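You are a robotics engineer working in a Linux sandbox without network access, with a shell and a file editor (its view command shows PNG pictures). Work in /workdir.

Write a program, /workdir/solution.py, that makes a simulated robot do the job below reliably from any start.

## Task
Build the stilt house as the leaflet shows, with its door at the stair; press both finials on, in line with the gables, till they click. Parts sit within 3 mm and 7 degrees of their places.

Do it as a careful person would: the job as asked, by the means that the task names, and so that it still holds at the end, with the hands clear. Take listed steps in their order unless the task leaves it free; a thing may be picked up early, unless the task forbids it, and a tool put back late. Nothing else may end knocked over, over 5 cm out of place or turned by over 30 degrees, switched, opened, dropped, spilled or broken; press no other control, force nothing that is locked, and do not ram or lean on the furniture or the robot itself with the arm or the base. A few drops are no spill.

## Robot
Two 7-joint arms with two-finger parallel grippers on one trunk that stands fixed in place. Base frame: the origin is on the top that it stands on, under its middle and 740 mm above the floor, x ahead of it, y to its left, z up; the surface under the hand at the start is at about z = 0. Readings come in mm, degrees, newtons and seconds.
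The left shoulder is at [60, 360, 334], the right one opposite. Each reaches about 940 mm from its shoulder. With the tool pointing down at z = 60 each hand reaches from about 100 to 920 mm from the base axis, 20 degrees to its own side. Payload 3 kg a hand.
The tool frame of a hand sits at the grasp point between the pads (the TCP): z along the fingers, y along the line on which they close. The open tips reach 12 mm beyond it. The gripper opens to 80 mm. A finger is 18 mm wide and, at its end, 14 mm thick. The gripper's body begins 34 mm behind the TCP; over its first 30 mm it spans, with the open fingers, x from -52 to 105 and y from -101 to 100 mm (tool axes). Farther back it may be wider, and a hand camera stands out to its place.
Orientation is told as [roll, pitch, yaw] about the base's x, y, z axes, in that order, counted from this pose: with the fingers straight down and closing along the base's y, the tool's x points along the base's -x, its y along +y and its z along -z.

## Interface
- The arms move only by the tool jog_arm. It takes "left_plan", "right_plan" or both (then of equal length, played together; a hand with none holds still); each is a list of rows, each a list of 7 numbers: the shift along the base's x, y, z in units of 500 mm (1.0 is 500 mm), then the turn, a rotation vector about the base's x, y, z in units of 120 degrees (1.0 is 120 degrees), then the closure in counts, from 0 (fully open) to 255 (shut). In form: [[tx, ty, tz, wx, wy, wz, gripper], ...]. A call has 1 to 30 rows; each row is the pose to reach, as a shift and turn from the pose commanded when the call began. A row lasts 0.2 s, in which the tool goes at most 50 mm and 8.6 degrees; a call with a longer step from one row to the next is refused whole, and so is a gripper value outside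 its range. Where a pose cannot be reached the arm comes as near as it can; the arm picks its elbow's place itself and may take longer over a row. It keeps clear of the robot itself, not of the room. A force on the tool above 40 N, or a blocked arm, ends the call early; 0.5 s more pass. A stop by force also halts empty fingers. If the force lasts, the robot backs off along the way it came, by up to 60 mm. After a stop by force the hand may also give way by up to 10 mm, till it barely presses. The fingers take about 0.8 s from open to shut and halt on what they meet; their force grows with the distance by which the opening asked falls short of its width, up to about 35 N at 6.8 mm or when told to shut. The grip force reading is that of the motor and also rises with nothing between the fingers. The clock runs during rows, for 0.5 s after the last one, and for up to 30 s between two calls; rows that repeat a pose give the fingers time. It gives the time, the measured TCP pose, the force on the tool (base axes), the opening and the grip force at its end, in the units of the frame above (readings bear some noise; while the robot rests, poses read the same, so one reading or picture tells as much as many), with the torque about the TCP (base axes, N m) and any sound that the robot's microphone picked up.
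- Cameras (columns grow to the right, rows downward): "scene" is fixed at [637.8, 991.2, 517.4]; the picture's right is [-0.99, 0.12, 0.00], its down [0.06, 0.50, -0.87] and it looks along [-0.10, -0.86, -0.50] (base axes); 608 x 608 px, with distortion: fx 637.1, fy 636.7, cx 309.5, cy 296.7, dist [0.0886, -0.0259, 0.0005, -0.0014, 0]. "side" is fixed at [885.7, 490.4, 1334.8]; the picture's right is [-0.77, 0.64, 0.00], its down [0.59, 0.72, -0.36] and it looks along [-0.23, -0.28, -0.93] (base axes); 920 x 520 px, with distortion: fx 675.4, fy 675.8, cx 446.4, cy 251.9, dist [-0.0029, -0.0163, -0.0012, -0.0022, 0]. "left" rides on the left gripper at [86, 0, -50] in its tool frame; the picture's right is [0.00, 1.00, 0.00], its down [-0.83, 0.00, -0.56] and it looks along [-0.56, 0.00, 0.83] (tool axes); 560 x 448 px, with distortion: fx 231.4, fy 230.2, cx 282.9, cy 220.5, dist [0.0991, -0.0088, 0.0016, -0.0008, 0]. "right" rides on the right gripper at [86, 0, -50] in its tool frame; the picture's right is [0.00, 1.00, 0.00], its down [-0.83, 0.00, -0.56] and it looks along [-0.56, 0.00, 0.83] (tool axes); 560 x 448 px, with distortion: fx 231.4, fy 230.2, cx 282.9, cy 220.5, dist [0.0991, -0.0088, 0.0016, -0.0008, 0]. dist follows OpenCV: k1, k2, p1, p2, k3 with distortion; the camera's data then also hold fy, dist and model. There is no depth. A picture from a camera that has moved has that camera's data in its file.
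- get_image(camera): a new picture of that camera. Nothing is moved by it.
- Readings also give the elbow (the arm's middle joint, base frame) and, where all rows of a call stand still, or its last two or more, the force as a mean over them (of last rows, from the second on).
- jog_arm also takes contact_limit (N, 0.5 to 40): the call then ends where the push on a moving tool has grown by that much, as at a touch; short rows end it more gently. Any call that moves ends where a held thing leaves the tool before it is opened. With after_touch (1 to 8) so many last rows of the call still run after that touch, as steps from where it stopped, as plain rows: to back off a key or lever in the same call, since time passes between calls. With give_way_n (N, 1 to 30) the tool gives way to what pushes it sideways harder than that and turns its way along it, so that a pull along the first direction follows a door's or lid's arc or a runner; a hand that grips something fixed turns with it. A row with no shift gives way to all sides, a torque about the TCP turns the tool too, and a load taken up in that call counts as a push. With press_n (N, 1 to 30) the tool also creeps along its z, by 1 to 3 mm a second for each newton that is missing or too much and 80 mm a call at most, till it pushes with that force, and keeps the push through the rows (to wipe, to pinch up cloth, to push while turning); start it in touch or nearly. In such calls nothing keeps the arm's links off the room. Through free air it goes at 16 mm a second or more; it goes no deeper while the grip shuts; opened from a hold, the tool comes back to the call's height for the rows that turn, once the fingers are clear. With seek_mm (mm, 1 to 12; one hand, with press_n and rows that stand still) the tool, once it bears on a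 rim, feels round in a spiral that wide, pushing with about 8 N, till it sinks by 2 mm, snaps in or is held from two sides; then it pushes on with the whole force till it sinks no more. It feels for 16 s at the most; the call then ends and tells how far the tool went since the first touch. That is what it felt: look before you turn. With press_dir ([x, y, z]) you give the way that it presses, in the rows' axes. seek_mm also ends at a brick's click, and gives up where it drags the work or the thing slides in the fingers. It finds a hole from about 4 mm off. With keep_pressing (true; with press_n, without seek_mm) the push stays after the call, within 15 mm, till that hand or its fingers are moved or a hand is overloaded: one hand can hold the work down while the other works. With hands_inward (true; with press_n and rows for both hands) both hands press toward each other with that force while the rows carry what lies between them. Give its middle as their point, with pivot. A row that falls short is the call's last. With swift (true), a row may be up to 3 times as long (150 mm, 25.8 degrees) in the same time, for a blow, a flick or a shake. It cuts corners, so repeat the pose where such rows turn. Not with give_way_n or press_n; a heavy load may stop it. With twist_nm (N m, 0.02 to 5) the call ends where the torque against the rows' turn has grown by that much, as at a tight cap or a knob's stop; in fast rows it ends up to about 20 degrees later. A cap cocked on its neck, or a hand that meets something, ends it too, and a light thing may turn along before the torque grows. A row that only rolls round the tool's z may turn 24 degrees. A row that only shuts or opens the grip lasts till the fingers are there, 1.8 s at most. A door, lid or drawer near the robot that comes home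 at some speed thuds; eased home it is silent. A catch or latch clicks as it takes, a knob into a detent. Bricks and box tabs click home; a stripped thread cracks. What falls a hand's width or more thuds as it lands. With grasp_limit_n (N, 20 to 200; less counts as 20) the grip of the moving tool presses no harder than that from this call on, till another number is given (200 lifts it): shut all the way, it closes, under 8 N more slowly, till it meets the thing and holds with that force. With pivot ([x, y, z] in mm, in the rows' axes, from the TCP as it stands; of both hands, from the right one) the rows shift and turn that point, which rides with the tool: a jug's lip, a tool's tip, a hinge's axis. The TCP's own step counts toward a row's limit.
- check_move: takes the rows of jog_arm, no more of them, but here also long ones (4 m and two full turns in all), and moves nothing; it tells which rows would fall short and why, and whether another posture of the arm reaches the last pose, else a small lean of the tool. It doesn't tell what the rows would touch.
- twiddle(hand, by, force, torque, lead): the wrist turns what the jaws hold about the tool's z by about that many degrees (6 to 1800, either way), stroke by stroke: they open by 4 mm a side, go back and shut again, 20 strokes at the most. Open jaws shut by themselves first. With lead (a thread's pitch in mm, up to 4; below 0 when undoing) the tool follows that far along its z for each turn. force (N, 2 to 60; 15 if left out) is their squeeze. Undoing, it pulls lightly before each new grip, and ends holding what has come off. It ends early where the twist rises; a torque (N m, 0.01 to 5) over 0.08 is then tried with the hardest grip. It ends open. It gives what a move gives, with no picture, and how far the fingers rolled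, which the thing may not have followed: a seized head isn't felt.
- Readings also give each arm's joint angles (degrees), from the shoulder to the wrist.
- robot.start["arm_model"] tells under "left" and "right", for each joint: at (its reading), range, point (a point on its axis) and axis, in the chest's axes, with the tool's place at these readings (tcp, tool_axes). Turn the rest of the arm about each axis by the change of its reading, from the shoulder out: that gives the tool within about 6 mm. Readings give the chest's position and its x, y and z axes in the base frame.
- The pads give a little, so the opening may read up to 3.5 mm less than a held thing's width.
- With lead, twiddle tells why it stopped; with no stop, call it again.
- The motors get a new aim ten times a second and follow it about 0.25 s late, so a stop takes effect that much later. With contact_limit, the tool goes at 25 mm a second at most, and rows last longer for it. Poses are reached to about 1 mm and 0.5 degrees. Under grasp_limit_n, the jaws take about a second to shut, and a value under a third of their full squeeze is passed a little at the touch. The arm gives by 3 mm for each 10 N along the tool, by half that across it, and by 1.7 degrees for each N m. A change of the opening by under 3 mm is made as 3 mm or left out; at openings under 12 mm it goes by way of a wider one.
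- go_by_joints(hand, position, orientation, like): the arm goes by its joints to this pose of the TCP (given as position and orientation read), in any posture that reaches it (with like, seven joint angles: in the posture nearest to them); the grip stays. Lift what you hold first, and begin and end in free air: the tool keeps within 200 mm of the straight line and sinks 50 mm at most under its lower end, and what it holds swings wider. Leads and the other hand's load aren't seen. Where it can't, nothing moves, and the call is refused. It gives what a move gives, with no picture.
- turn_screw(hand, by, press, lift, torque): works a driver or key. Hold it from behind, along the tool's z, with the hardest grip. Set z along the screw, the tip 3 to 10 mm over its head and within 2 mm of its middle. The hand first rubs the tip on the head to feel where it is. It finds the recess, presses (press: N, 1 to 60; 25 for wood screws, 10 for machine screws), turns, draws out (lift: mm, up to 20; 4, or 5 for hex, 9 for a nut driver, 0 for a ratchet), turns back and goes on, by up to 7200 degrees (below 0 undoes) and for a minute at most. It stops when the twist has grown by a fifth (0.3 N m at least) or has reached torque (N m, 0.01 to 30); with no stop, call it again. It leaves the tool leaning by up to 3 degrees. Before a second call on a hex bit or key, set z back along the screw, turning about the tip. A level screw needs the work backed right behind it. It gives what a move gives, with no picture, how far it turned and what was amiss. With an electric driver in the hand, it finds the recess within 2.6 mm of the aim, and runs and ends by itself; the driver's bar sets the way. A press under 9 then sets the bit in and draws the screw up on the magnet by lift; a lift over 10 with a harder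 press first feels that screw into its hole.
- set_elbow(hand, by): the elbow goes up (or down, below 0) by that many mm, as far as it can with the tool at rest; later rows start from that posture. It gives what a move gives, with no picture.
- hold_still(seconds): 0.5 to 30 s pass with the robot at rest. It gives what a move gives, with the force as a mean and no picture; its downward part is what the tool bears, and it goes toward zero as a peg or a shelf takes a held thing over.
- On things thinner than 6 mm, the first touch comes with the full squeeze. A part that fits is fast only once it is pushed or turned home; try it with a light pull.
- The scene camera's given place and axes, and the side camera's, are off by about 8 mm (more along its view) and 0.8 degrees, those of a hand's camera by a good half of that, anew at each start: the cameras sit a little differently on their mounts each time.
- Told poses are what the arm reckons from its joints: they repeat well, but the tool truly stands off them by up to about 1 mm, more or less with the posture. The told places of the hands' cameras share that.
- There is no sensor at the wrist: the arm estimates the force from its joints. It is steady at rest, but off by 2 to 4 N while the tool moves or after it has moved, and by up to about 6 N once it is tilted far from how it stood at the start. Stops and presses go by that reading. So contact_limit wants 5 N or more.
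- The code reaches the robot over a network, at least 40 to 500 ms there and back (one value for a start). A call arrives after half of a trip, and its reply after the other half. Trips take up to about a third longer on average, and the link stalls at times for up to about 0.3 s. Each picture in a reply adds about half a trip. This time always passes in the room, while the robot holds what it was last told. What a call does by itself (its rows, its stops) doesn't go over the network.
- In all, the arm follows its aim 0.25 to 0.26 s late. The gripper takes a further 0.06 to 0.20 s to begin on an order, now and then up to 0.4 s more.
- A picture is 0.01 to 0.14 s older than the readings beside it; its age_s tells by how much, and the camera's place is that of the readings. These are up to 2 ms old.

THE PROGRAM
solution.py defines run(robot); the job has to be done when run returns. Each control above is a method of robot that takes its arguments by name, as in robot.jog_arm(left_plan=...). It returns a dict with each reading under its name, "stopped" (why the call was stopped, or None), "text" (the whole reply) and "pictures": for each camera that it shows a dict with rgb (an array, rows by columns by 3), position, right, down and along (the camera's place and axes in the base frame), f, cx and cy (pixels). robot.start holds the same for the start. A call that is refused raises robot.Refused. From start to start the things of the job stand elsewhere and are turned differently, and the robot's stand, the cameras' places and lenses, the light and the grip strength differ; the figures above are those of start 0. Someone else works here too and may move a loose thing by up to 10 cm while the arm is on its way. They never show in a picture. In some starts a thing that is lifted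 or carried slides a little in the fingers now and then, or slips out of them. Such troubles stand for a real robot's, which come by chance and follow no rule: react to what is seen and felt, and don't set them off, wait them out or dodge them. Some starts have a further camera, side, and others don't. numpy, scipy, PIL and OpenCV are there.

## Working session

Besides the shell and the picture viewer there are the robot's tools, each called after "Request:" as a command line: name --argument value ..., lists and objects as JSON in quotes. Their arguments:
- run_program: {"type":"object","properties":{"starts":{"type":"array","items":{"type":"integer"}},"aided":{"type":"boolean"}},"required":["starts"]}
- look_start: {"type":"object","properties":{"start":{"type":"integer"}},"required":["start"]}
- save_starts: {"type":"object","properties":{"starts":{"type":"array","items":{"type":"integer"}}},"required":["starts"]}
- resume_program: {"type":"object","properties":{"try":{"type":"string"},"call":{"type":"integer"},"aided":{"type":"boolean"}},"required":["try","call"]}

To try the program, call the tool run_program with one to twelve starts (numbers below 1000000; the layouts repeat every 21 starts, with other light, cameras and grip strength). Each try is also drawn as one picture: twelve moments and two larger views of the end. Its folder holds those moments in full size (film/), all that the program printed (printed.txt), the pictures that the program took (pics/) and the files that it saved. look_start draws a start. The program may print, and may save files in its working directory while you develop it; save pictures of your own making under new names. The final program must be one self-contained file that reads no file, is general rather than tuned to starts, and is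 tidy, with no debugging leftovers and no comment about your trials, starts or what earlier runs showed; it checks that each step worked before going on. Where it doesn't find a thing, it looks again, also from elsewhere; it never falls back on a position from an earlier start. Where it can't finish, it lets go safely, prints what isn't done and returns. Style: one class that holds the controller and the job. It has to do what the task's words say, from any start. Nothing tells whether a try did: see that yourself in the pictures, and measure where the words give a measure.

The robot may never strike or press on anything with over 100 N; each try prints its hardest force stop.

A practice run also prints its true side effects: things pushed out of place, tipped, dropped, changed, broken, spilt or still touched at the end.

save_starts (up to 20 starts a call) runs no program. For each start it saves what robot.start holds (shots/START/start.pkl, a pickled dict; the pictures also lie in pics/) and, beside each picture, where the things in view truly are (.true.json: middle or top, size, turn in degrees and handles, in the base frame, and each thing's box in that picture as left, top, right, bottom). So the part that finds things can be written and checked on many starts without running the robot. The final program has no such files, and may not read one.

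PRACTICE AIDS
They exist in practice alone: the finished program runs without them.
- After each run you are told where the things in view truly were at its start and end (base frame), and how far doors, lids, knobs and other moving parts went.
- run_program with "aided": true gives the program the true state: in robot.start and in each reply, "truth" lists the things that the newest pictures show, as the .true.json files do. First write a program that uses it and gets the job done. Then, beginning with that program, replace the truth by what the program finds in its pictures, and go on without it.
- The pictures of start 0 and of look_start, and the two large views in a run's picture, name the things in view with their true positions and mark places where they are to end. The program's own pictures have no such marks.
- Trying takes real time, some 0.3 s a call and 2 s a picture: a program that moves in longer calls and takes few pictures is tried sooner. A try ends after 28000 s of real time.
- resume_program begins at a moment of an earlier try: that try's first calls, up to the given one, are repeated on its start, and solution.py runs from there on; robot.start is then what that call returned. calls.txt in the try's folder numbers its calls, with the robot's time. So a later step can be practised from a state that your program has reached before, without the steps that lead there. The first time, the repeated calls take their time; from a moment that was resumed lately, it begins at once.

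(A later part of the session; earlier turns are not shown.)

```bash
cd /workdir; cat src/p3_* src/p4_* src/p5_*
```

```text
    # ------------------------------------------------------------------ the arms

    def make_arm(self, hand):
        start = self.robot.start
        model = start["arm_model"][hand]
        chest = self.pose(start["chest position"])
        chest[:3, :3] = np.transpose(start["chest axes"])
        home = self.pose(model["tcp"])
        home[:3, :3] = Rotation.from_matrix(np.transpose(model["tool_axes"])).as_matrix()
        return Record(name=hand, at=np.array(model["at"]), limits=np.array(model["range"]),
                      points=self.carry(chest, np.array(model["point"])), home=chest @ home,
                      axes=self.unit(np.array(model["axis"]) @ chest[:3, :3].T),
                      eye=np.eye(4), sightings=[], bias=np.zeros(3), white=None,
                      view=None, closure=0, load=None, grasp=None, width=0)

    def note_readings(self, reply):
        for hand, arm in self.arms.items():
            arm.told = self.pose(reply[f"{hand}_position"])
            arm.told[:3, :3] = Rotation.from_euler(
                "xyz", reply[f"{hand}_orientation"], degrees=True).as_matrix()
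            arm.told = arm.told @ self.TOOL_DOWN
            arm.tool = self.moved(arm.told, arm.bias)
            arm.joints = np.array(reply[f"{hand}_joint angles"], float)
            arm.opening = reply[f"{hand}_gripper_width"]
            arm.force = np.array(reply[f"{hand}_wrist_force"], float)
            if arm.load:
                arm.load.pose = arm.tool @ arm.grasp

    def other(self, arm):
        return self.arms["left" if arm.name == "right" else "right"]

    @staticmethod
    def chain(arm, joints):
        """The tool's pose, and a point and the axis of each joint, at these angles."""
        turns = Rotation.from_rotvec(arm.axes * np.radians(joints - arm.at)[:, None]).as_matrix()
        link, points, axes = np.eye(4), np.empty((7, 3)), np.empty((7, 3))
        for k, turn in enumerate(turns):
            points[k] = link[:3, :3] @ arm.points[k] + link[:3, 3]
            axes[k] = link[:3, :3] @ arm.axes[k]
            link[:3, :3] = link[:3, :3] @ turn
            link[:3, 3] = points[k] - link[:3, :3] @ arm.points[k]
        return link @ arm.home, points, axes

    def solve(self, arm, goal, joints, rounds=8):
        """Joint angles near the given ones that reach a pose, or None."""
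        low, high = arm.limits[:, 0] + 2, arm.limits[:, 1] - 2
        for _ in range(rounds):
            tool, points, axes = self.chain(arm, joints)
            shift, turn = self.difference(tool, goal)
            if norm(shift) < 1 and norm(turn) < 0.5:
                return joints
            error = np.concatenate([shift / 300, np.radians(turn)])
            error *= min(1, 0.5 / norm(error))
            rates = np.hstack([np.cross(axes, tool[:3, 3] - points) / 300, axes]).T
            for _ in range(2):
                step = np.degrees(rates.T @ np.linalg.solve(rates @ rates.T + 1e-3 * np.eye(6),
                                                            error))
                stuck = ((joints <= low) & (step < 0)) | ((joints >= high) & (step > 0))
                if not stuck.any():
                    break
                rates[:, stuck] = 0
            joints = np.clip(joints + step, low, high)
        return None

    def posture_for(self, arm, goal):
        """Joint angles for a pose, found from the plain posture that faces it."""
        x, y, _ = goal[:3, 3] - 200 * goal[:3, 2] - arm.points[0]
        joints = np.array([np.degrees(np.arctan2(y, x)) * arm.axes[0, 2], 10, 0, 125, 0, 45, 0])
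        tool, _, axes = self.chain(arm, joints)
        twist = self.twist(tool, goal) * np.sign(axes[6, 2])
        middle = arm.limits[6].mean()
        joints[6] = np.clip((twist - middle + 180) % 360 - 180 + middle, *arm.limits[6])
        return self.solve(arm, goal, joints, rounds=25)

    @staticmethod
    def twist(start, end):
        """The part about the vertical of the turn between two poses."""
        turn = end[:2, :3] @ start[:2, :3].T
        return np.degrees(np.arctan2(turn[1, 0] - turn[0, 1], turn[0, 0] + turn[1, 1]))

    def link_balls(self, arm):
        """Rows of middle and radius that enclose the arm from its elbow to its flange."""
        tool, points, axes = self.chain(arm, arm.joints)
        elbow, wrist, flange = points[3], points[4], points[6]
        back = axes[4] * np.sign(axes[4] @ (elbow - wrist))
        balls = [(*points[2], 72), (*elbow, 75), (*wrist, 56)]
        balls += [(*(wrist + back * length), 60) for length in (90, 170, 250, 330)]
        balls += [(*(wrist + back * length + axes[5] * side), 52)
                  for length in (0, 80) for side in (-70, 70)]
        balls += [(*(flange - tool[:3, 2] * length), 52) for length in (50, 105, 145)]
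        return np.array(balls)

    def foot_balls(self):
        """Rows of middle and radius that enclose the columns under both shoulders."""
        return np.array([(x + ahead, y, z, radius) for x, y, _ in
                         (arm.points[0] for arm in self.arms.values())
                         for ahead, z, radius in ((-25, 20, 105), (0, 110, 70), (0, 190, 68),
                                                  (0, 260, 75), (0, 335, 125))])

    def arm_balls(self, arm):
        """Rows of middle and radius that enclose the arm with its hand and its load."""
        hand = np.array([(0, -70, -70, 52), (0, 0, -70, 58), (0, 70, -70, 52), (0, 0, -130, 90),
                         (85, 0, -55, 30), (0, -35, -10, 38), (0, 35, -10, 38)], float)
        if arm.load:
            hand = np.vstack([hand, [*self.carry(arm.grasp, arm.load.shape.middle),
                                     arm.load.shape.radius]])
        hand[:, :3] = self.carry(arm.tool, hand[:, :3])
        return np.vstack([self.link_balls(arm), hand])

    @staticmethod
    def hand_boxes(opening):
        """The hand in its tool frame as boxes by two corners; the first four are the fingers."""
        half = opening / 2
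        return np.array([[(-9.5, half, -10), (9.5, half + 15, 12)],
                         [(-9.5, -half - 15, -10), (9.5, -half, 12)],
                         [(-11, half, -36), (11, half + 26, -10)],
                         [(-11, -half - 26, -36), (11, -half, -10)],
                         [(-21, -102, -52), (21, 102, -34)],
                         [(-32, -104, -105), (32, 104, -52)],
                         [(-53, -18, -88), (-27, 18, -37)],
                         [(70, -16, -75), (106, 16, -35)],
                         [(30, -8, -95), (75, 8, -55)],
                         [(-70, -88, -160), (70, 88, -105)]], float)

    # ------------------------------------------------------------------ moving

    def rows(self, arm, poses):
        """The rows that lead a tool from where it stands through these poses."""
        return [[*(shift / 500).tolist(), *(turn / 120).tolist(), arm.closure]
                for shift, turn in (self.difference(arm.tool, pose) for pose in poses)]

    def line(self, start, end, step=ROW_SHIFT):
        """Poses a row apart on the straight way between two poses."""
        shift, turn = self.difference(start, end)
        count = int(max(norm(shift) / step, norm(turn) / self.ROW_TURN)) + 1
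        return [self.moved(start, shift * k / count, turn * k / count) for k in range(1, count + 1)]

    def note_move(self, arm, reply):
        """Takes in the reply to a move. Tells whether the move went to its end."""
        self.note_readings(reply)
        self.clicked |= "click" in reply["text"]
        if arm.load and arm.opening < arm.width - 3.5:
            self.lose(arm.load, "has left the fingers")
        return not reply["stopped"] and "out of reach" not in reply["text"]

    def jog(self, arm, poses, **options):
        """Leads a tool through poses. Tells whether it went to their end without a stop."""
        for first in range(0, len(poses), 20):
            plan = {f"{arm.name}_plan": self.rows(arm, poses[first:first + 20])}
            if not self.note_move(arm, self.robot.jog_arm(**plan, **options)):
                return False
        return True

    def change_posture(self, arm, joints):
        """Brings an arm into another posture, with its tool where it is."""
        turn = Rotation.from_matrix((arm.told @ self.TOOL_DOWN)[:3, :3])
        try:
            return self.note_move(arm, self.robot.go_by_joints(
                hand=arm.name, position=arm.told[:3, 3].tolist(),
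                orientation=turn.as_euler("xyz", degrees=True).tolist(), like=joints.tolist()))
        except self.robot.Refused:
            return False

    def glide(self, arm, goal, step=ROW_SHIFT, **options):
        return self.jog(arm, self.line(arm.tool, goal, step), **options)

    def set_opening(self, arm, opening):
        arm.closure = int(round(255 * (1 - min(opening, self.FULL_OPENING) / self.FULL_OPENING)))
        self.jog(arm, [arm.tool])

    def arc(self, arm, start, end, twist):
        """Poses a row apart on a way round the shoulder, turning about the vertical by twist."""
        centre = arm.points[0, :2]
        near, far = (complex(*(pose[:2, 3] - centre)) for pose in (start, end))
        sweep = np.angle(far / near)
        _, swing = self.difference(start, self.moved(end, turn=(0, 0, -twist)))
        rise = end[2, 3] - start[2, 3]
        length = norm([abs(far) - abs(near), sweep * max(abs(near), abs(far)), rise])
        count = int(max(length / self.ROW_SHIFT, norm([twist, norm(swing)]) / self.ROW_TURN)) + 1
        poses = []
        for share in np.arange(1, count + 1) / count:
            place = near * np.exp(1j * sweep * share) * (1 + (abs(far / near) - 1) * share) - near
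            poses.append(self.moved(self.moved(start, turn=swing * share),
                                    (place.real, place.imag, rise * share), (0, 0, twist * share)))
        return poses

    def view_pose(self, target, distance, heading, dip):
        """The tool pose from which the camera looks at a point along a heading, dipping by dip."""
        tool = self.spun(heading) @ self.pose(turn=(0, dip - 56, 0)) @ self.TOOL_DOWN
        camera = np.array([86, 0, -50]) + distance * np.array([-0.56, 0, 0.83])
        return self.moved(tool, np.asarray(target) - tool[:3, :3] @ camera)

    # ------------------------------------------------------------------ pictures

    def look(self, arm):
        return self.make_view(arm, self.robot.get_image(camera=arm.name)["pictures"][arm.name])

    def make_view(self, arm, picture):
        told = self.pose(picture["position"])
        axes = [picture[name] for name in ("right", "down", "along")]
        told[:3, :3] = Rotation.from_matrix(np.transpose(axes)).as_matrix()
        self.note_camera(arm, told)
        arm.view = Record(arm=arm, told=told, tool=arm.tool, offset=np.eye(4), play=0.0, maps=None,
                          image=cv2.GaussianBlur(picture["rgb"].astype(np.float32), (0, 0), 0.5),
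                          focus=np.array([picture["f"], picture["fy"]]), lens=picture["dist"],
                          centre=np.array([picture["cx"], picture["cy"]]),
                          **self.shades(arm, self.other(arm)))
        return arm.view

    def shades(self, arm, other):
        """The robot's own parts that may hide things from an arm's camera."""
        balls = [self.link_balls(arm)[:7], self.link_balls(other), self.feet]
        hands = [(arm.tool, self.box_planes(self.hand_boxes(arm.opening)[:7])),
                 (other.tool, self.box_planes(self.hand_boxes(other.opening)))]
        return {"balls": np.vstack(balls), "hands": hands}

    def imagined_view(self, arm, other):
        """The view, without its picture, that an arm would have with both arms standing so."""
        return self.changed(arm.view, told=arm.tool @ inv(arm.view.tool) @ arm.view.told,
                            offset=np.eye(4), **self.shades(arm, other))

    def note_camera(self, arm, camera):
        """Takes the tool's pose from that of its camera, which is told more exactly."""
        arm.sightings.append((arm.told, camera))
        system = [np.hstack([tool[:3, :3], np.eye(3)]) for tool, _ in arm.sightings[:10]]
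        gaps = [seen[:3, 3] - tool[:3, 3] for tool, seen in arm.sightings[:10]]
        system += [np.diag([0.02] * 3 + [0.5] * 3)]
        gaps += [0.02 * self.CAMERA_PLACE, np.zeros(3)]
        mount = np.linalg.lstsq(np.vstack(system), np.concatenate(gaps), rcond=None)[0][:3]
        arm.bias = camera[:3, 3] - self.carry(arm.told, mount)
        arm.tool = self.moved(arm.told, arm.bias)

    @staticmethod
    def box_planes(boxes):
        normals = np.vstack([np.eye(3), -np.eye(3)])
        return [np.column_stack([normals, np.concatenate([-high, low])]) for low, high in boxes]

    @staticmethod
    def camera(view):
        return view.told @ view.arm.eye @ view.offset

    @staticmethod
    def project(view, points):
        """Pixels of points in a camera's own frame; far outside for those out of its sight."""
        depth = np.maximum(points[..., 2], 1e-3)
        x, y = points[..., 0] / depth, points[..., 1] / depth
        square = np.minimum(x * x + y * y, 3)
        k1, k2, p1, p2, k3, fx, fy, cx, cy = np.r_[view.lens, view.focus, view.centre].tolist()
        stretch = 1 + square * (k1 + square * (k2 + square * k3)) + 2 * (p2 * x + p1 * y)
        columns = np.where(square < 3, (x * stretch + p2 * square) * fx + cx, -1e4)
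        return np.stack([columns, (y * stretch + p1 * square) * fy + cy], axis=-1)

    @staticmethod
    def in_picture(view, pixels, rim=4):
        height, width = view.image.shape[:2]
        x, y = pixels[..., 0], pixels[..., 1]
        return (x > rim) & (y > rim) & (x < width - 1 - rim) & (y < height - 1 - rim)

    @staticmethod
    def ball_entry(balls, origin, ends):
        """The share of each way from the origin at which it first enters one of the balls."""
        ways, middles = ends - origin, balls[:, :3] - origin
        squares, along = (ways * ways) @ np.ones(3), middles @ ways.T
        room = along ** 2 - np.outer(norm(middles, axis=1) ** 2 - balls[:, 3] ** 2, squares)
        entry = (along - np.sqrt(np.maximum(room, 0))) / squares
        return np.where((room > 0) & (entry > 0), entry, np.inf).min(axis=0)

    def solid_entry(self, pose, solids, origin, ends):
        """The share of each way from the origin at which it first enters one of the solids."""
        ways, origin = ((ends - origin) @ pose[:3, :3]).T, self.carry(inv(pose), origin)
        first = np.full(len(ends), np.inf)
        for planes in solids:
            rates = planes[:, :3] @ ways + 1e-9
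            shares = -(planes[:, :3] @ origin + planes[:, 3] + 0.15)[:, None] / rates
            entry = np.where(rates < 0, shares, -np.inf).max(axis=0)
            hit = (entry > 0) & (entry < np.where(rates > 0, shares, np.inf).min(axis=0))
            first = np.where(hit, np.minimum(first, entry), first)
        return first

    def sight(self, view, points, things):
        """The share of each line of sight to these points that is free; over 1 where all is."""
        origin = self.camera(view)[:3, 3]
        free = self.ball_entry(view.balls, origin, points)
        for pose, solids in view.hands:
            free = np.minimum(free, self.solid_entry(pose, solids, origin, points))
        return np.minimum(free, self.free_share(origin, points, things))

    def free_share(self, origin, points, things):
        """The share of each way from the origin to a point at which it first enters a thing."""
        free = np.full(len(points), np.inf)
        for thing in things:
            ball = np.append(self.middle(thing), thing.shape.radius)
            near = self.ball_entry(ball[None], origin, points) < 1
            near |= norm(ball[:3] - origin) < ball[3]
            if near.any():
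                entry = self.solid_entry(thing.pose, thing.shape.planes, origin, points[near])
                free[near] = np.minimum(free[near], entry)
        return free

    def middle(self, thing):
        return self.carry(thing.pose, thing.shape.middle)

    # ------------------------------------------------------------------ laying shapes over edges

    @staticmethod
    def facing(points, normals, origins):
        """About the cosine between each normal and the way from its point to each origin."""
        distances = norm(origins - points.mean(axis=0), axis=-1, keepdims=True)
        return (origins @ normals.T - (points * normals).sum(axis=1)) / distances

    def shown(self, edges, origins):
        """Which edges show from these places: outlines, sharp creases and painted lines."""
        first, second = (self.facing(edges[:, :3], edges[:, k:k + 3], origins) for k in (6, 9))
        bend = (edges[:, 6:9] * edges[:, 9:]).sum(axis=1)
        marked = (bend < 0.8) | (bend > 0.9999)
        return ((first > 0) != (second > 0)) | (marked & (np.minimum(first, second) > 0.1))

    def visible_edges(self, view, thing, others):
        """Edge points of a thing in the camera's frame, with pixels, normals and weights."""
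        seen, edges = inv(self.camera(view)) @ thing.pose, thing.shape.edges
        edges = edges[self.shown(edges, inv(seen)[:3, 3])]
        edges = edges[self.in_picture(view, self.project(view, self.carry(seen, edges[:, :3])))]
        edges = edges[self.sight(view, self.carry(thing.pose, edges[:, :3]), others) > 1]
        points = self.carry(seen, edges[:, :3])
        pixels = self.project(view, points)
        along = self.project(view, points + 0.1 * edges[:, 3:6] @ seen[:3, :3].T) - pixels
        weights = np.minimum(norm(along, axis=1) * 10 * thing.shape.step / 2, 1)
        return points, pixels, self.unit(along)[:, ::-1] * (-1, 1), weights

    @staticmethod
    def nearest_edge(view, pixels, normals, reach):
        """How far along each normal the picture's nearest good edge lies, and its strength."""
        steps = np.arange(-reach - 1, reach + 1.01, 0.5)
        profile = 0
        for aside in (-1, 0, 1):
            places = pixels + aside * normals[:, ::-1] * (1, -1)
            places = (places[:, None] + normals[:, None] * steps[:, None]).astype(np.float32)
            profile = profile + cv2.remap(view.image, places, None, cv2.INTER_CUBIC,
                                          borderMode=cv2.BORDER_REPLICATE) / 3
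        slope = norm(profile[:, 2:] - profile[:, :-2], axis=2)
        before, here, after, steps = slope[:, :-2], slope[:, 1:-1], slope[:, 2:], steps[2:-2]
        merit = here * ((here >= after) & (here > before)) * np.exp(-1.4 * (steps / reach) ** 2)
        best = np.arange(len(merit)), merit.argmax(axis=1)
        curve = np.minimum((before - 2 * here + after)[best], -1e-6)
        found = merit[best] > 0
        return (steps[best[1]] + 0.25 * (before - after)[best] / curve) * found, here[best] * found

    def edge_equations(self, view, thing, pivot, others, reach):
        """How edge pixels move with a thing and with the camera, how far they should, how surely."""
        points, pixels, normals, weights = self.visible_edges(view, thing, others)
        if len(points) < 5:
            return None
        gaps, strengths = self.nearest_edge(view, pixels, normals, reach)
        weights *= np.clip((strengths - 3) / 15, 0, 1) / (1 + (gaps / (0.3 * reach)) ** 2) ** 2
        rates = np.column_stack([((self.project(view, points + 0.01 * axis) - pixels)
                                  * normals).sum(axis=1) * 100 for axis in np.eye(3)])
        camera = self.camera(view)
        outer = rates @ camera[:3, :3].T
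        levers = self.carry(camera, points) - pivot
        return (np.hstack([outer, np.radians(np.cross(levers, outer))]),
                -np.hstack([rates, np.radians(np.cross(points, rates))]),
                gaps, weights / (0.4 + 0.15 * reach) ** 2)

    def fit(self, views, groups, reaches=(4, 3, 2, 1.5, 1.5), eyes=()):
        """Moves groups of things until their edges lie on those of the pictures.

        Each group comes with its spread, by which it may well be off. Each view may move by about
        its play, and the cameras of the arms in eyes may move on their mounts.
        """
        things = [thing for group, _ in groups for thing in group]
        others = things + self.without(self.things, things)
        spreads = [spread for _, spread in groups] + [self.spread(6, 1.5)] * len(eyes)
        spreads += [self.spread(view.play, view.play / 6) for view in views]
        starts = [[thing.pose for thing in group] for group, _ in groups]
        mounts = [arm.eye for arm in eyes]
        values = np.array([np.zeros(6)] * (len(groups) + len(eyes))
                          + [np.linalg.pinv(spread) @ np.r_[self.difference(np.eye(4), view.offset)]
                             for view, spread in zip(views, spreads[-len(views):])])
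        for reach in reaches:
            system, pull = np.eye(values.size), -values.ravel()
            for slot, view in enumerate(views, len(groups) + len(eyes)):
                slots = [slot] + [k for k, arm in enumerate(eyes, len(groups)) if arm is view.arm]
                for index, (group, _) in enumerate(groups):
                    for by_group, by_camera, gaps, weights in filter(None, (
                            self.edge_equations(view, thing, group[0].pose[:3, 3], others, reach)
                            for thing in group)):
                        rows = np.hstack([by_group @ spreads[index]]
                                         + [by_camera @ spreads[k] for k in slots])
                        columns = np.concatenate([6 * k + np.arange(6) for k in [index] + slots])
                        system[np.ix_(columns, columns)] += rows.T @ (rows * weights[:, None])
                        pull[columns] += rows.T @ (weights * gaps)
            values += np.linalg.solve(system, pull).reshape(-1, 6)
            changes = iter(np.split(spread @ value, 2) for spread, value in zip(spreads, values))
            for (group, _), poses in zip(groups, starts):
                motion = self.moved(poses[0], *next(changes)) @ inv(poses[0])
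                for thing, pose in zip(group, poses):
                    thing.pose = motion @ pose
            for arm, mount in zip(eyes, mounts):
                arm.eye = mount @ self.pose(*next(changes))
            for view in views:
                view.offset = self.pose(*next(changes))

    @staticmethod
    def spread(shifts, turns, axes=np.eye(4)):
        """Likely shifts and turns along and about a pose's axes, as the columns of a matrix."""
        sizes = np.concatenate([np.broadcast_to(shifts, 3), np.broadcast_to(turns, 3)])
        return np.kron(np.eye(2), axes[:3, :3]) * sizes

    @staticmethod
    def without(things, left_out):
        return [thing for thing in things if not any(thing is each for each in left_out)]

    @staticmethod
    def changed(record, **changes):
        """A copy of a record with some fields changed, for trying things out."""
        return Record(**{**vars(record), **changes})

    def make_thing(self, kind, pose):
        return Record(kind=kind, shape=self.shapes[kind], pose=pose, seat=None)
```

```bash
cd /workdir; cat src/p6_* src/p7_*
```

```text
    # ------------------------------------------------------------------ finding things

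    def balance_white(self, view):
        """Takes the colour that the table has in a camera as its white."""
        grid = np.mgrid[250:700:12, -400:650:12, 0:1].reshape(3, -1).T.astype(float)
        pixels = self.project(view, self.carry(inv(self.camera(view)), grid))
        x, y = pixels[self.in_picture(view, pixels)].astype(int).T
        colours = view.image[y, x] + 1
        view.arm.white = np.median(colours / colours[:, 1:2], axis=0).astype(np.float32)

    def maps(self, view):
        """Where a picture has each colour, and edges in eight directions; coarse and fine."""
        if view.maps is None:
            if view.arm.white is None:
                self.balance_white(view)
            hue, saturation, value = cv2.split(
                cv2.cvtColor(view.image / view.arm.white, cv2.COLOR_RGB2HSV))
            hue = (hue + 60) % 360 - 60
            tints = [(low <= hue) & (hue <= high) & (pale <= saturation) & (saturation <= deep)
                     for low, high, pale, deep in self.TINTS.values()]
            smooth = cv2.GaussianBlur(view.image, (0, 0), 0.7) * 150 / np.median(value)
            down, right = np.gradient(smooth, axis=(0, 1))
            slopes = np.array([norm(right * np.sin(angle) - down * np.cos(angle), axis=2)
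                               for angle in np.arange(8, dtype=np.float32) * np.pi / 8])
            edges = np.clip((slopes - 0.7 * np.roll(slopes, 4, axis=0) - 2) / 7, 0, 1)
            view.tints, view.relief = np.array(tints), edges.max(axis=0) > 0.5
            tints = np.array(tints, np.float32)
            view.maps = [(np.uint8(255 * uniform_filter(tints, (1, size, size)).clip(0, 1)),
                          np.uint8(255 * uniform_filter(maximum_filter(edges, (1, size - 2, size - 2)),
                                                        (1, size, size)).clip(0, 1)))
                         for size in (7, 3)]
        return view.maps

    def rays(self, view, pixels):
        """The directions of pixels in the base frame, one unit deep."""
        flat = (pixels - view.centre) / view.focus
        flat = cv2.undistortPoints(flat[:, None], np.eye(3), view.lens)[:, 0]
        return np.column_stack([flat, np.ones(len(flat))]) @ self.camera(view)[:3, :3].T

    def depths(self, view, things):
        """A coarse map of the depth at which the robot or a known thing is seen."""
        height, width = view.image.shape[:2]
        grid = np.mgrid[:height:self.DEPTH_GRID, :width:self.DEPTH_GRID] + self.DEPTH_GRID / 2
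        ends = self.camera(view)[:3, 3] + 2000 * self.rays(view, grid.reshape(2, -1).T[:, ::-1])
        return 2000 * self.sight(view, ends, things).reshape(grid.shape[1:])

    def guesses(self, shape, rests, view, count):
        """Poses that bring some spot of a shape onto some unexplained pixel of its colour."""
        self.maps(view)
        colour = self.COLOURS.index(shape.colour)
        alike = [thing for thing in self.things if shape.colour == "grey"
                 or colour in thing.shape.colours or thing.kind in ("leaflet", "roof")]
        free = ~maximum_filter(np.isfinite(self.depths(view, alike)), 3)
        cue = view.tints[colour] & (view.relief if shape.colour == "grey" else True)
        y, x = np.nonzero(cue)
        pixels = np.column_stack([x, y])[free[y // self.DEPTH_GRID, x // self.DEPTH_GRID]]
        if len(pixels) < 5:
            return np.zeros((0, 4, 4))
        rays = self.rays(view, self.random.choice(pixels, count).astype(float))
        poses = self.pose(turn=np.outer(self.random.uniform(0, 360, count), (0, 0, 1)))
        poses = poses @ self.random.choice(rests, count)
        spots = self.random.choice(shape.skin[shape.colours == colour, :3], count)
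        spots = np.einsum("nij,nj->ni", poses[:, :3, :3], spots) + poses[:, :3, 3]
        origin = self.camera(view)[:3, 3]
        lengths = (spots[:, 2] - origin[2]) / rays[:, 2]
        poses[:, :3, 3] += origin + rays * lengths[:, None] - spots
        return poses[lengths > 0]

    def sample(self, view, depths, seen, points):
        """Pixel columns and rows of a shape's points at many poses, and which of them are in sight."""
        points = (seen[:, :3, :3] @ points.T + seen[:, :3, 3:]).transpose(0, 2, 1)
        pixels = self.project(view, points)
        inside = self.in_picture(view, pixels)
        x, y = (np.round(pixels[..., k] * inside).astype(int) for k in (0, 1))
        inside &= depths[y // self.DEPTH_GRID, x // self.DEPTH_GRID] > points[..., 2] - 4
        return x, y, inside, points

    def scores(self, shape, poses, views, depths, level):
        """How well the colours and the edges of the pictures suit a shape at each of many poses."""
        skin, colours = np.float32(shape.skin[:60 + 60 * level]), shape.colours[:60 + 60 * level]
        edges = np.float32(shape.edges[:100 + 250 * level])
        groups = (colours[:, None] == np.unique(colours)).astype(float)
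        tint, tinted, edge, edged = 0, 0, 0, 0
        for view, depth in zip(views, depths):
            tint_map, edge_map = self.maps(view)[level]
            seen = np.float32(inv(self.camera(view)) @ poses)
            origins = inv(seen)[:, :3, 3]
            x, y, inside, _ = self.sample(view, depth, seen, skin[:, :3])
            inside &= self.facing(skin[:, :3], skin[:, 3:], origins) > 0.2
            tint += (tint_map[colours, y, x] * inside) @ groups / 255
            tinted += inside @ groups
            x, y, inside, points = self.sample(view, depth, seen, edges[:, :3])
            inside &= self.shown(edges, origins)
            along = seen[:, :3, :3] @ edges[:, 3:6].T
            right, down = (along[:, k] * points[..., 2] - along[:, 2] * points[..., k] for k in (0, 1))
            direction = np.round(np.arctan2(down, right) * 8 / np.pi).astype(int)
            edge += (edge_map[direction % 8, y, x] * inside).sum(axis=1) / 255
            edged += inside.sum(axis=1)
        return (tint / (tinted + 2)).mean(axis=1) * edge / (edged + 0.08 * len(edges))

    def alike(self, shape, pose, poses):
        """Which of the poses are about the same as the first."""
        shifts = norm((poses - pose)[:, :3] @ np.append(shape.middle, 1), axis=1)
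        return (shifts < 4 + 0.08 * shape.radius) & (norm((poses - pose)[:, :3, :3], axis=(1, 2)) < 0.7)

    def best_poses(self, shape, poses, scores, count):
        best, scores = [], scores.copy()
        while len(best) < count and scores.max() > 0:
            best.append(poses[scores.argmax()])
            scores[self.alike(shape, best[-1], poses)] = 0
        return np.array(best).reshape(-1, 4, 4)

    def narrow_down(self, shape, poses, views, things, spread):
        """The few best of many poses, after trying others about them within a shrinking spread."""
        depths = [self.depths(view, things) for view in views]
        for level, count, scale in ((0, 30, 1), (0, 20, 0.6), (0, 12, 0.35), (1, 8, 0.17), (1, 4, 0)):
            if len(poses):
                scores = np.concatenate([self.scores(shape, part, views, depths, level)
                                         for part in np.array_split(poses, len(poses) // 500 + 1)])
                poses = self.best_poses(shape, poses, scores, count)
            if len(poses) and scale:
                poses = np.vstack([poses, self.scattered(np.repeat(poses, 40, 0), spread * scale)])
        return poses

    def scattered(self, poses, spread):
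        changes = self.random.normal(size=(len(poses), 6)) @ spread.T
        return self.moved(poses, changes[:, :3], changes[:, 3:])

    def merit(self, thing, views):
        """How well a thing's edges and colours show where it is taken to be, from 0 to 1."""
        others = [thing] + self.without(self.things, [thing])
        shape, hits, total, matches, counts = thing.shape, 0, 10, 0, 0
        skin, colours = shape.skin[:200], shape.colours[:200]
        groups = (colours[:, None] == np.unique(colours)).astype(float)
        for view in views:
            _, pixels, normals, weights = self.visible_edges(view, thing, others)
            if len(pixels) < 5:
                continue
            gaps, strengths = self.nearest_edge(view, pixels, normals, 2)
            hits += weights @ (np.clip((strengths - 3) / 6, 0, 1) * np.exp(-(gaps / 0.9) ** 2))
            total += weights.sum()
            points = self.carry(thing.pose, skin[:, :3])
            pixels = self.project(view, self.carry(inv(self.camera(view)), points))
            origin = (inv(thing.pose) @ self.camera(view))[:3, 3]
            inside = self.in_picture(view, pixels) & (self.sight(view, points, others) > 1)
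            inside &= self.facing(skin[:, :3], skin[:, 3:], origin) > 0.3
            x, y = np.round(pixels * inside[:, None]).astype(int).T
            self.maps(view)
            matches += (view.tints[colours, y, x] & inside) @ groups
            counts += inside @ groups
        return hits / total * np.mean((matches + 1) / (counts + 2))

    def on_level(self, shift, turn):
        """The spread of a thing that lies on a level top."""
        return self.spread((shift, shift, 0.4), (0.1, 0.1, turn))

    def on_table(self, places):
        return (places[:, 0] > 80) & (places[:, 0] < 900) & (abs(places[:, 1] - 150) < 620)

    def clashes(self, thing):
        """Whether a thing would reach into a known one."""
        points = self.carry(thing.pose, thing.shape.skin[:200, :3] - 2 * thing.shape.skin[:200, 3:])
        return any(self.covered(each.shape.planes, self.carry(inv(each.pose), points)).mean() > 0.15
                   for each in self.without(self.things, [thing]) if each.kind not in self.RACKS)

    def find(self, kind, views, rests, allowed=None, tries=1500):
        """The best thing of a kind that the views show and that is not known yet, with its merit."""
        shape, best, best_merit = self.shapes[kind], None, 0
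        poses = np.vstack([self.guesses(shape, rests, view, tries) for view in views])
        poses = poses[(allowed or self.on_table)(poses[:, :3] @ np.append(shape.middle, 1))]
        spread = self.spread((7, 7, 0), (0, 0, min(20, 500 / shape.radius)))
        for pose in self.narrow_down(shape, poses, views, self.things, spread):
            thing = self.make_thing(kind, pose)
            self.fit(views, [([thing], self.on_level(3, 6))], reaches=(3, 2, 2, 1.5))
            merit = 0 if self.clashes(thing) else self.merit(thing, views)
            if merit > best_merit:
                best, best_merit = thing, merit
        return best, best_merit


    def search_about(self, thing, views, pivot, spread, slack):
        """Moves a thing to where the views show it best, and tells its merit there.

        It is sought within a spread about a pivot's pose, and then fitted within the slack.
        """
        start, best = thing.pose, (-1, None)
        poses = self.scattered(np.repeat(pivot[None], 900, axis=0), spread) @ inv(pivot) @ start
        others = self.without(self.things, [thing])
        found = self.narrow_down(thing.shape, poses, views, others, spread * 0.3)
        for bonus, pose in zip((1.1, 1, 1, 1), (start, *found)):
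            thing.pose = pose
            self.fit([self.changed(view, play=0) for view in views], [([thing], slack)])
            best = max(best, (bonus * self.merit(thing, views), thing.pose), key=lambda each: each[0])
        thing.pose = best[1]
        return best[0]
    # ------------------------------------------------------------------ keeping clear

    def standing(self, *left_out):
        """The known things that no hand holds."""
        return self.without(self.things, [*left_out, *(arm.load for arm in self.arms.values())])

    @staticmethod
    def box_distances(boxes, points):
        """The distance of each column of points from the nearest of some boxes."""
        outside = np.maximum(boxes[:, 0, :, None] - points, points - boxes[:, 1, :, None])
        return np.sqrt((np.maximum(outside, 0) ** 2).sum(axis=1).min(axis=0))

    def box_gap(self, boxes, pose, things, most=25.0):
        """How far boxes in a pose's frame are from some things."""
        inverse = inv(pose)
        for thing in things:
            seen, doubt = inverse @ thing.pose, 8 if thing.kind == "leaflet" else 0
            middle = self.carry(seen, thing.shape.middle)
            reach = abs(seen[:3, :3]) @ thing.shape.half + most + doubt
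            near = ((boxes[:, 0] < middle + reach) & (boxes[:, 1] > middle - reach)).all(axis=1)
            if most > 0 and near.any():
                points = np.float32(seen[:3, :3]) @ thing.shape.cloud + np.float32(seen[:3, 3:])
                most = min(most, self.box_distances(np.float32(boxes[near]), points).min() - doubt)
        return most

    @staticmethod
    def least(boxes, pose, axis):
        """The least coordinate along one of the base's axes of boxes in a pose's frame."""
        return (boxes * pose[axis, :3]).min(axis=1).sum(axis=1).min() + pose[axis, 3]

    def hand_gap(self, tool, opening, things, most=25.0):
        """How far a hand is from things, from the shoulders' columns and from what lies behind."""
        boxes, feet = self.hand_boxes(opening), self.feet
        columns = self.box_distances(boxes, self.carry(inv(tool), feet[:, :3]).T) - feet[:, 3]
        if self.least(boxes[:2], tool, 2) < 1:
            return 0
        gap = min(self.least(boxes[2:], tool, 2), self.least(boxes, tool, 0), columns.min() - 8)
        return self.box_gap(boxes, tool, things, min(gap, most))

    def load_gap(self, shape, pose, things):
        box = np.array([[shape.middle - shape.half, shape.middle + shape.half]])
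        return min(self.carry(pose, shape.corners)[:, 2].min(), self.box_gap(box, pose, things))

    def link_gap(self, arm, things):
        """How far an arm's links are from the table and from things."""
        balls = self.link_balls(arm)
        gap = (balls[:, 2] - balls[:, 3]).min()
        for thing in things:
            reach = norm(balls[:, :3] - self.middle(thing), axis=1) - thing.shape.radius
            near = balls[reach - balls[:, 3] < 25]
            if len(near):
                points = self.carry(thing.pose, thing.shape.cloud.T[::3])
                gap = min(gap, (cdist(near[:, :3], points) - near[:, 3:]).min() - 5)
        return gap

    def gap_between(self, arm, other):
        first, second = self.arm_balls(arm), self.arm_balls(other)
        return (cdist(first[:, :3], second[:, :3]) - first[:, 3:] - second[:, 3]).min()

    def gap_to_things(self, arm, things):
        """How far an arm with its hand and load is from things."""
        gaps = [self.hand_gap(arm.tool, arm.opening, things), self.link_gap(arm, things)]
        if arm.load:
            gaps.append(self.load_gap(arm.load.shape, arm.tool @ arm.grasp, things))
        return min(gaps)

    def gap(self, arm):
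        """How far an arm with its hand and load is from all else."""
        return min(self.gap_to_things(arm, self.standing()), self.gap_between(arm, self.other(arm)))

    @staticmethod
    def leeway(arm, joints):
        """How far the joint nearest to a limit is from it."""
        return abs(arm.limits - joints[:, None]).min()

    def stance(self, arm, tool, **changes):
        """An arm as it would stand with its tool at a pose, or None if it does not reach it."""
        shift, turn = self.difference(arm.tool, tool)
        near = arm.load and norm(shift) < 120 and norm(turn) < 20
        joints = self.solve(arm, tool, arm.joints, 15) if near else self.posture_for(arm, tool)
        if joints is None or self.leeway(arm, joints) < (2.5 if near else 5):
            return None
        if not near and abs(arm.limits[6] - joints[6]).min() < 14:
            return None
        return self.changed(arm, tool=tool, joints=joints, **changes)

    def following(self, arm, poses):
        """An arm as it would stand at each of these poses in turn, as far as it gets."""
        joints, least = arm.joints, min(2.3, self.leeway(arm, arm.joints))
        for pose in poses:
            joints = self.solve(arm, pose, joints)
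            if joints is None or self.leeway(arm, joints) < least:
                return
            yield self.changed(arm, tool=pose, joints=joints)

    def follow(self, arm, poses):
        """An arm's stances at all these poses, or None if it falls short."""
        stances = list(self.following(arm, poses))
        return stances if len(stances) == len(poses) else None

    def porches(self, stance):
        """Poses by way of which a tool may come or go: straight above, or upright and well out."""
        tool, shoulder = stance.tool, stance.points[0, :2]
        out = tool[:2, 3] - shoulder
        place = (*(shoulder + self.unit(out) * np.clip(norm(out), 400, 600)), tool[2, 3])
        upright = self.pose(place, (0, 0, self.twist(self.TOOL_DOWN, tool))) @ self.TOOL_DOWN
        for height in (170, 240, 310, 390):
            above, beside = (self.raised(pose, max(0, height - pose[2, 3])) for pose in (tool, upright))
            yield from ([above], [above, beside], [beside])

    def clear_run(self, start, poses, gap):
        """An arm's stances at these poses for as long as it stays clear by a measure."""
        slack = gap(start) - 1
        return list(itertools.takewhile(
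            lambda each: gap(each) > min(self.TRAVEL_GAP - 3, slack + 0.2 * norm(each.tool - start.tool)),
            self.following(start, poses)))

    def leg(self, start, corners, gap):
        """Stances a row apart on a clear way through corners, resting at each; or None."""
        stances = [start]
        for corner in corners:
            last = stances[-1]
            if not np.allclose(last.tool, corner, atol=0.01):
                poses = self.arc(last, last.tool, corner, self.twist(last.tool, corner))
                way = self.clear_run(last, poses, gap)
                if len(way) < len(poses):
                    return None
                stances += way + way[-1:]
        return stances

    def may_swing(self, stance, joints):
        """Whether an arm has room to change into another posture with its tool where it is."""
        count = int(abs(joints - stance.joints).max() / 8) + 2
        for passing in np.linspace(stance.joints, joints, count):
            tool = self.chain(stance, passing)[0]
            if (norm((tool - stance.tool)[:, 3]) > 120 or
                    self.gap(self.changed(stance, tool=tool, joints=passing)) < self.TRAVEL_GAP + 6):
                return False
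        return stance.tool[2, 3] > 160

    def crossing(self, leaving, coming):
        """The legs that join a way out to a way in, which is given from its end; or None.

        The arm's posture drifts as it goes. So the way between is followed from both its ends,
        and where they meet the arm changes from the one posture into the other.
        """
        here, there = leaving[-1], coming[-1]
        twist = self.twist(here.tool, there.tool)
        for turn in (twist, twist - 360 * np.sign(twist)):
            poses = [here.tool] + self.arc(here, here.tool, there.tool, turn)
            ahead = self.clear_run(here, poses, self.gap)
            behind = self.clear_run(there, poses[::-1], self.gap)
            shared = range(len(poses) - len(behind), len(ahead))
            for k in sorted({shared[n * (len(shared) - 1) // 2] for n in range(3) if shared}):
                first = leaving + ahead[:k + 1]
                second = behind[:len(poses) - k][::-1] + coming[::-1]
                drift = abs(first[-1].joints - second[0].joints).max()
                if drift < min(14, self.leeway(there, coming[0].joints) - 2):
                    return [first + second[1:]]
                if drift < 150 and self.may_swing(first[-1], second[0].joints):
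                    return [first, second]
        return None

    def route(self, arm, goal):
        """A clear way to a stance, as legs of stances with a change of posture between; or None."""
        ends = (arm, self.changed(arm, tool=goal.tool, joints=goal.joints))
        if self.gap(ends[1]) < 8:
            return None
        porches = [[[]] + list(self.porches(end)) for end in ends]
        way = functools.cache(lambda end, k: self.leg(ends[end], porches[end][k], self.gap))
        pairs = itertools.product(*(range(len(each)) for each in porches))
        pairs = sorted(pairs, key=lambda pair: max(pair) + 2 * abs(pair[0] - pair[1]))
        usable = ((way(0, out), way(1, back)) for out, back in pairs if way(0, out) and way(1, back))
        return next(filter(None, itertools.starmap(self.crossing, itertools.islice(usable, 25))), None)

    def try_travel(self, arm, goal):
        """Takes an arm to a stance if there is a clear way. Tells whether it got there."""
        legs = goal and self.route(arm, goal)
        return bool(legs) and all(
            (leg is legs[0] or self.change_posture(arm, leg[0].joints))
            and self.jog(arm, self.without_rest(arm, [each.tool for each in leg])) for leg in legs)

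    @staticmethod
    def without_rest(arm, poses):
        """Poses without those at their start where the tool already is."""
        return list(itertools.dropwhile(lambda pose: np.allclose(pose, arm.tool, atol=0.01), poses))

    def park(self, arm):
        """Takes an arm up and out to its own side."""
        side = np.sign(arm.points[0, 1])
        return any(self.try_travel(arm, self.stance(arm, self.pose((x, side * y, 320)) @ self.TOOL_DOWN))
                   for x, y in ((480, 440), (420, 540), (560, 380)))

    def travel(self, arm, goal):
        """Takes an arm to a stance, after sending the other arm aside if need be."""
        for aside in (None, self.other(arm), arm, self.other(arm)):
            if aside:
                self.park(aside)
            if self.try_travel(arm, goal):
                return
        raise RuntimeError(f"the {arm.name} hand finds no way")
```

```bash
cd /workdir; cat src/p8_* src/p90_*
```

```text
    # ------------------------------------------------------------------ choosing grips

    def grasps(self, shape):
        """The ways to hold a part: its pose in the tool frame, the width and a cost for each."""
        if shape.grasps is None:
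            shape.grasps = []
            part = Record(kind="part", shape=shape, pose=np.eye(4))
            first, _, usual, _ = shape.pinches[0]
            for point, axis, width, backs in shape.pinches:
                pinch = self.pose(point)
                across = np.array((0, 1, 0) if axis[2] else (0, 0, -1))
                pinch[:3, :3] = np.transpose([np.cross(axis, across), axis, across])
                for angle, flip, back in itertools.product(range(0, 360, 10), (0, 180), backs):
                    tool = pinch @ self.pose(turn=(0, angle, 0)) @ self.pose((0, 0, -back), (0, 0, flip))
                    if all(self.box_gap(self.hand_boxes(width + slack), tool, [part], 3) > gap
                           for slack, gap in ((6, 2), (1, 0.3))):
                        cost = back + 0.3 * norm(np.subtract(point, first)) + 2 * (width - usual)
                        shape.grasps.append(Record(pose=inv(tool), width=width, cost=cost))
        return shape.grasps

    def room_at(self, thing, pose, grasp, slacks, least):
        """A cost for how tight it is to come down on a part at a pose, and the best opening."""
        tool, things = pose @ inv(grasp.pose), self.standing(thing)
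        part, best = self.changed(thing, pose=pose), (np.inf, None)
        for slack in slacks:
            opening, gap = min(grasp.width + 2 * slack, self.FULL_OPENING), np.inf
            for passing in (self.raised(tool, height) for height in (0, 12, 30, 60)):
                gap = min(gap, self.hand_gap(passing, opening, things, most=10))
                if gap < least:
                    break
                if self.box_gap(self.hand_boxes(opening), passing, [part], most=2) < least:
                    break
            else:
                best = min(best, (max(0, 9 - gap) ** 2 + 1.5 * (slacks[-1] - slack), opening))
            if gap < least:
                break
        if best[1] and self.free_share(self.carry(tool, self.CAMERA_PLACE),
                                       self.middle(part)[None], things)[0] < 1:
            return best[0] + 25, best[1]
        return best

    def access(self, arm, thing, pose, grasp, opening):
        """An arm's stances at a part with this pose and clear above it, or None if it has none."""
        tool, things = pose @ inv(grasp.pose), self.standing(thing)
        stance = self.stance(arm, tool, opening=opening, load=thing, grasp=grasp.pose)
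        if not stance:
            return None
        for rise in range(30, 200, 10):
            top = self.raised(tool, rise)
            if min(self.hand_gap(top, opening, things + [self.changed(thing, pose=pose)]),
                   self.load_gap(thing.shape, top @ grasp.pose, things)) >= self.TRAVEL_GAP:
                break
        way = self.follow(stance, self.line(tool, top))
        if not way or min(self.link_gap(each, things) for each in [stance] + way) < self.TRAVEL_GAP:
            return None
        gap = functools.partial(self.gap_to_things, things=things)
        if not any(self.leg(way[-1], corners, gap) for corners in self.porches(way[-1])):
            return None
        return Record(low=stance, top=way[-1], rise=rise)

    def awkwardness(self, arm, tool):
        """A cost for a pose that grows with its lean and turn, and across the robot's middle."""
        return (self.lean(tool, (0, 0, -1)) ** 1.5 / 8 + 0.02 * abs(self.twist(self.TOOL_DOWN, tool))
                + 0.15 * max(0, -tool[1, 3] * np.sign(arm.points[0, 1])))

    def holder(self, thing):
        return next((arm for arm in self.arms.values() if arm.load is thing), None)

    def move_options(self, thing, goals, grasps):
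        """Arms, grips and goals for moving a part, each with a cost that leaves the room aside."""
        holder = self.holder(thing)
        if holder:
            grasps = [Record(pose=holder.grasp, width=holder.width, cost=0)]
        for arm, grasp in itertools.product([holder] if holder else self.arms.values(), grasps):
            tool = thing.pose @ inv(grasp.pose)
            if holder or self.lean(tool, (0, 0, -1)) < 65:
                cost = grasp.cost + self.awkwardness(arm, tool)
                for index, goal in enumerate(goals):
                    end = goal @ inv(grasp.pose)
                    if self.lean(end, (0, 0, -1)) < 95:
                        yield cost + self.awkwardness(arm, end), arm, grasp, index

    def plan_move(self, thing, goals, grasps=None, dearest=np.inf, known=None):
        """An arm, a grip and one of the goals that suit each other, with room to spare, or None.

        The cheapest options are checked first for room, which adds to their cost, then for reach.
        What is worked out on the way is kept in known.
        """
        options = list(self.move_options(thing, goals, grasps or self.grasps(thing.shape)))
        held, known = self.holder(thing) is not None, {} if known is None else known

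        def once(key, method, *arguments):
            if key not in known:
                known[key] = method(*arguments)
            return known[key]

        queue = [(cost, number, None) for number, (cost, *_) in enumerate(options)]
        heapq.heapify(queue)
        while queue and queue[0][0] < dearest:
            cost, number, openings = heapq.heappop(queue)
            _, arm, grasp, index = options[number]
            ends, found = [(goals[index], (3, 5, 8)), (thing.pose, (4, 7, 10))][:2 - held], []
            for pose, slacks in ends:
                key = slacks, (pose @ inv(grasp.pose) + 0.013).round(1).tobytes()
                if openings is None:
                    found.append(once(key, self.room_at, thing, pose, grasp, slacks, 0.5 if held else 2))
                    cost += found[-1][0]
                else:
                    found.append(once((key, arm.name), self.access, arm, thing, pose, grasp,
                                      openings[len(found)]))
                if cost == np.inf or not found[-1]:
                    break
            else:
                if openings is not None:
                    return Record(arm=arm, grasp=grasp, index=index, cost=cost,
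                                  pick=found[-1], place=found[0])
                heapq.heappush(queue, (cost, number, [opening for _, opening in found]))
        return None

    def free_spots(self, thing):
        """A few spots on the table with room about them for a part, the handiest first."""
        spots = np.mgrid[330:720:30, -300:600:30].reshape(2, -1).T.astype(float)
        spots = spots[(spots @ self.table[:, :2].T + self.table[:, 2]).max(axis=1) < 15]
        others = np.vstack([self.carry(each.pose, each.shape.cloud.T[::5])[:, :2]
                            for each in self.standing(thing)])
        room = cdist(spots, others).min(axis=1) - thing.shape.radius
        from_house = norm(spots - self.board.pose[:2, 3], axis=1) - thing.shape.radius
        costs = (0.2 * abs(spots[:, 0] - 540) + 0.05 * abs(spots[:, 1] - 350)
                 - np.minimum(room, 80) - 0.7 * np.minimum(from_house, 290))
        best = []
        for spot in spots[room > 10][np.argsort(costs[room > 10])]:
            if len(best) < 3 and all(norm(spot - other) > 70 for other in best):
                best.append(spot)
        return best

    def lying_poses(self, thing, spot, rests):
        """A part at a spot in each of these rests, turned every way."""
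        poses = [self.spun(yaw) @ rest for rest in rests for yaw in range(0, 360, 30)]
        return [self.moved(pose, (*(spot - self.carry(pose, thing.shape.middle)[:2]), 0)) for pose in poses]

    @contextlib.contextmanager
    def supposing(self, thing, pose):
        """Takes a part to lie at another pose for a while."""
        holder, start, thing.pose = self.holder(thing), thing.pose, pose
        if holder:
            holder.load = None
        yield
        thing.pose = start
        if holder:
            holder.load = thing

    def plan_aside(self, thing, suits=lambda: True):
        """A move that lays a part at a free spot where it suits, with its pose there; or None."""
        known = {}
        for spot in self.free_spots(thing):
            poses = self.lying_poses(thing, spot, self.first_rests(thing.kind))
            while poses and (plan := self.plan_move(thing, poses, known=known)):
                plan.pose = poses.pop(plan.index)
                with self.supposing(thing, plan.pose):
                    if suits():
                        return plan
        return None

    # ------------------------------------------------------------------ the watching hand

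    def watch_worth(self, watcher, worker, thing):
        """How much a watching camera adds to what the working hand's own camera sees of a part."""
        view = self.imagined_view(watcher, worker)
        weights = self.visible_edges(view, thing, [thing] + self.standing())[3]
        rays = self.unit(np.array([self.camera(view)[:3, 3], self.carry(worker.tool, self.CAMERA_PLACE)])
                         - self.middle(thing))
        return weights.sum() * norm(np.cross(*rays)) / norm(self.camera(view)[:3, 3] - self.middle(thing))

    def post_watcher(self, thing, access, height, *others):
        """Takes the other hand to where it sees a part that is held that high over a low stance.

        It keeps clear of the working arm's stances in that access and in the others.
        """
        worker = self.changed(access.low, tool=self.raised(access.low.tool, height))
        thing = self.changed(thing, pose=worker.tool @ worker.grasp)
        stances = [stance for each in (access, *others) for stance in (each.low, each.top)]
        watcher, posts = self.other(worker), []
        side = np.sign(watcher.points[0, 1])
        tools = [self.view_pose(self.middle(thing), distance, -side * heading, dip)
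                 for heading in range(-10, 191, 20) for distance in (250, 300, 370, 450)
                 for dip in (12, 28, 42)]
        for stance in [watcher] + [self.stance(watcher, tool) for tool in tools]:
            if (stance and abs(stance.joints[4]) < 110 and min(self.gap_between(stance, each) for each in stances) > 30
                    and self.hand_gap(stance.tool, stance.opening, self.standing()) > 20
                    and self.link_gap(stance, self.standing()) > 20):
                worth = self.watch_worth(stance, worker, thing)
                posts.append((worth * (1.5 if stance is watcher else 1), stance))
        for _, stance in sorted(posts, key=lambda post: -post[0])[:8]:
            if self.try_travel(watcher, stance):
                return
        self.park(watcher)
    # ------------------------------------------------------------------ taking stock

    def look_from(self, arm, target, distance, heading, dip):
        """A view of a point from there, or None if the hand does not get there."""
        stance = self.stance(arm, self.view_pose(target, distance, heading, dip))
        return self.look(arm) if self.try_travel(arm, stance) else None

    def look_over(self, hand):
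        """Views from high up of a hand's side of the table."""
        views = [self.look_from(self.arms[hand], *outlook) for outlook in self.OUTLOOKS[hand]]
        return [view for view in views if view]

    def first_rests(self, kind):
        """How a part is laid out for the job."""
        heights = {"stilt": 6, "gable": 16, "window wall": 16, "door wall": 16, "finial": 8}
        return self.pose([(0, 0, heights.get(kind, 0))], (0, 90 * (kind == "finial"), 0))

    def discover(self, kind, views):
        thing, merit = self.find(kind, views, self.first_rests(kind), tries=2500)
        if merit < 0.2:
            raise RuntimeError(f"no {kind} is seen")
        self.things.append(thing)
        return thing

    def calibrate(self, views, things, reaches):
        """Finds how both cameras sit on their mounts from things that many views share."""
        for view in views:
            view.play = 0.3
        groups = [([thing], self.on_level(4, 4)) for thing in things]
        self.fit(views, groups, reaches, eyes=list(self.arms.values()))

    def tell_walls_apart(self, views):
        """Swaps the two walls if the views suit that better."""
        walls = [thing for thing in self.things if thing.kind in ("window wall", "door wall")]
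        merits = []
        for _ in range(2):
            walls[0].pose, walls[1].pose = walls[1].pose, walls[0].pose
            merits.append(sum(self.merit(wall, views) for wall in walls))
        if merits[0] > merits[1]:
            walls[0].pose, walls[1].pose = walls[1].pose, walls[0].pose

    def take_stock(self):
        """Finds the board, the leaflet and all parts, and calibrates both cameras on them."""
        sides = {hand: self.look_over(hand) for hand in ("right", "left")}
        views = sides["right"] + sides["left"]
        self.board = self.discover("board", views)
        self.calibrate(views, [self.board], (10, 7, 5, 3, 2, 2))
        self.discover("leaflet", views)
        for kind in ("roof", "floor"):
            self.discover(kind, sides["left"])
        for kind in ("window wall", "door wall", "gable", "gable") + ("stilt",) * 4:
            thing = self.discover(kind, sides["right"])
            self.things.append(self.make_thing(self.RACKS[kind != "stilt"], thing.pose))
        self.tell_walls_apart(sides["right"])
        for kind in ("jar", "finial", "finial", "stair"):
            self.discover(kind, sides["left"])
        for arm in self.arms.values():
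            side = np.sign(arm.points[0, 1])
            near = (self.look_from(arm, self.middle(self.board), 240, -side * heading, dip)
                    for heading, dip in ((160, 75), (80, 55), (0, 70)))
            views += [view for view in near if view]
            self.park(arm)
        parts = [thing for thing in self.things if thing.kind not in (*self.RACKS, "leaflet")]
        self.calibrate(views, parts, (4, 3, 2, 1.5, 1.5))
        self.table = ConvexHull([self.middle(thing)[:2] for thing in parts]).equations
```

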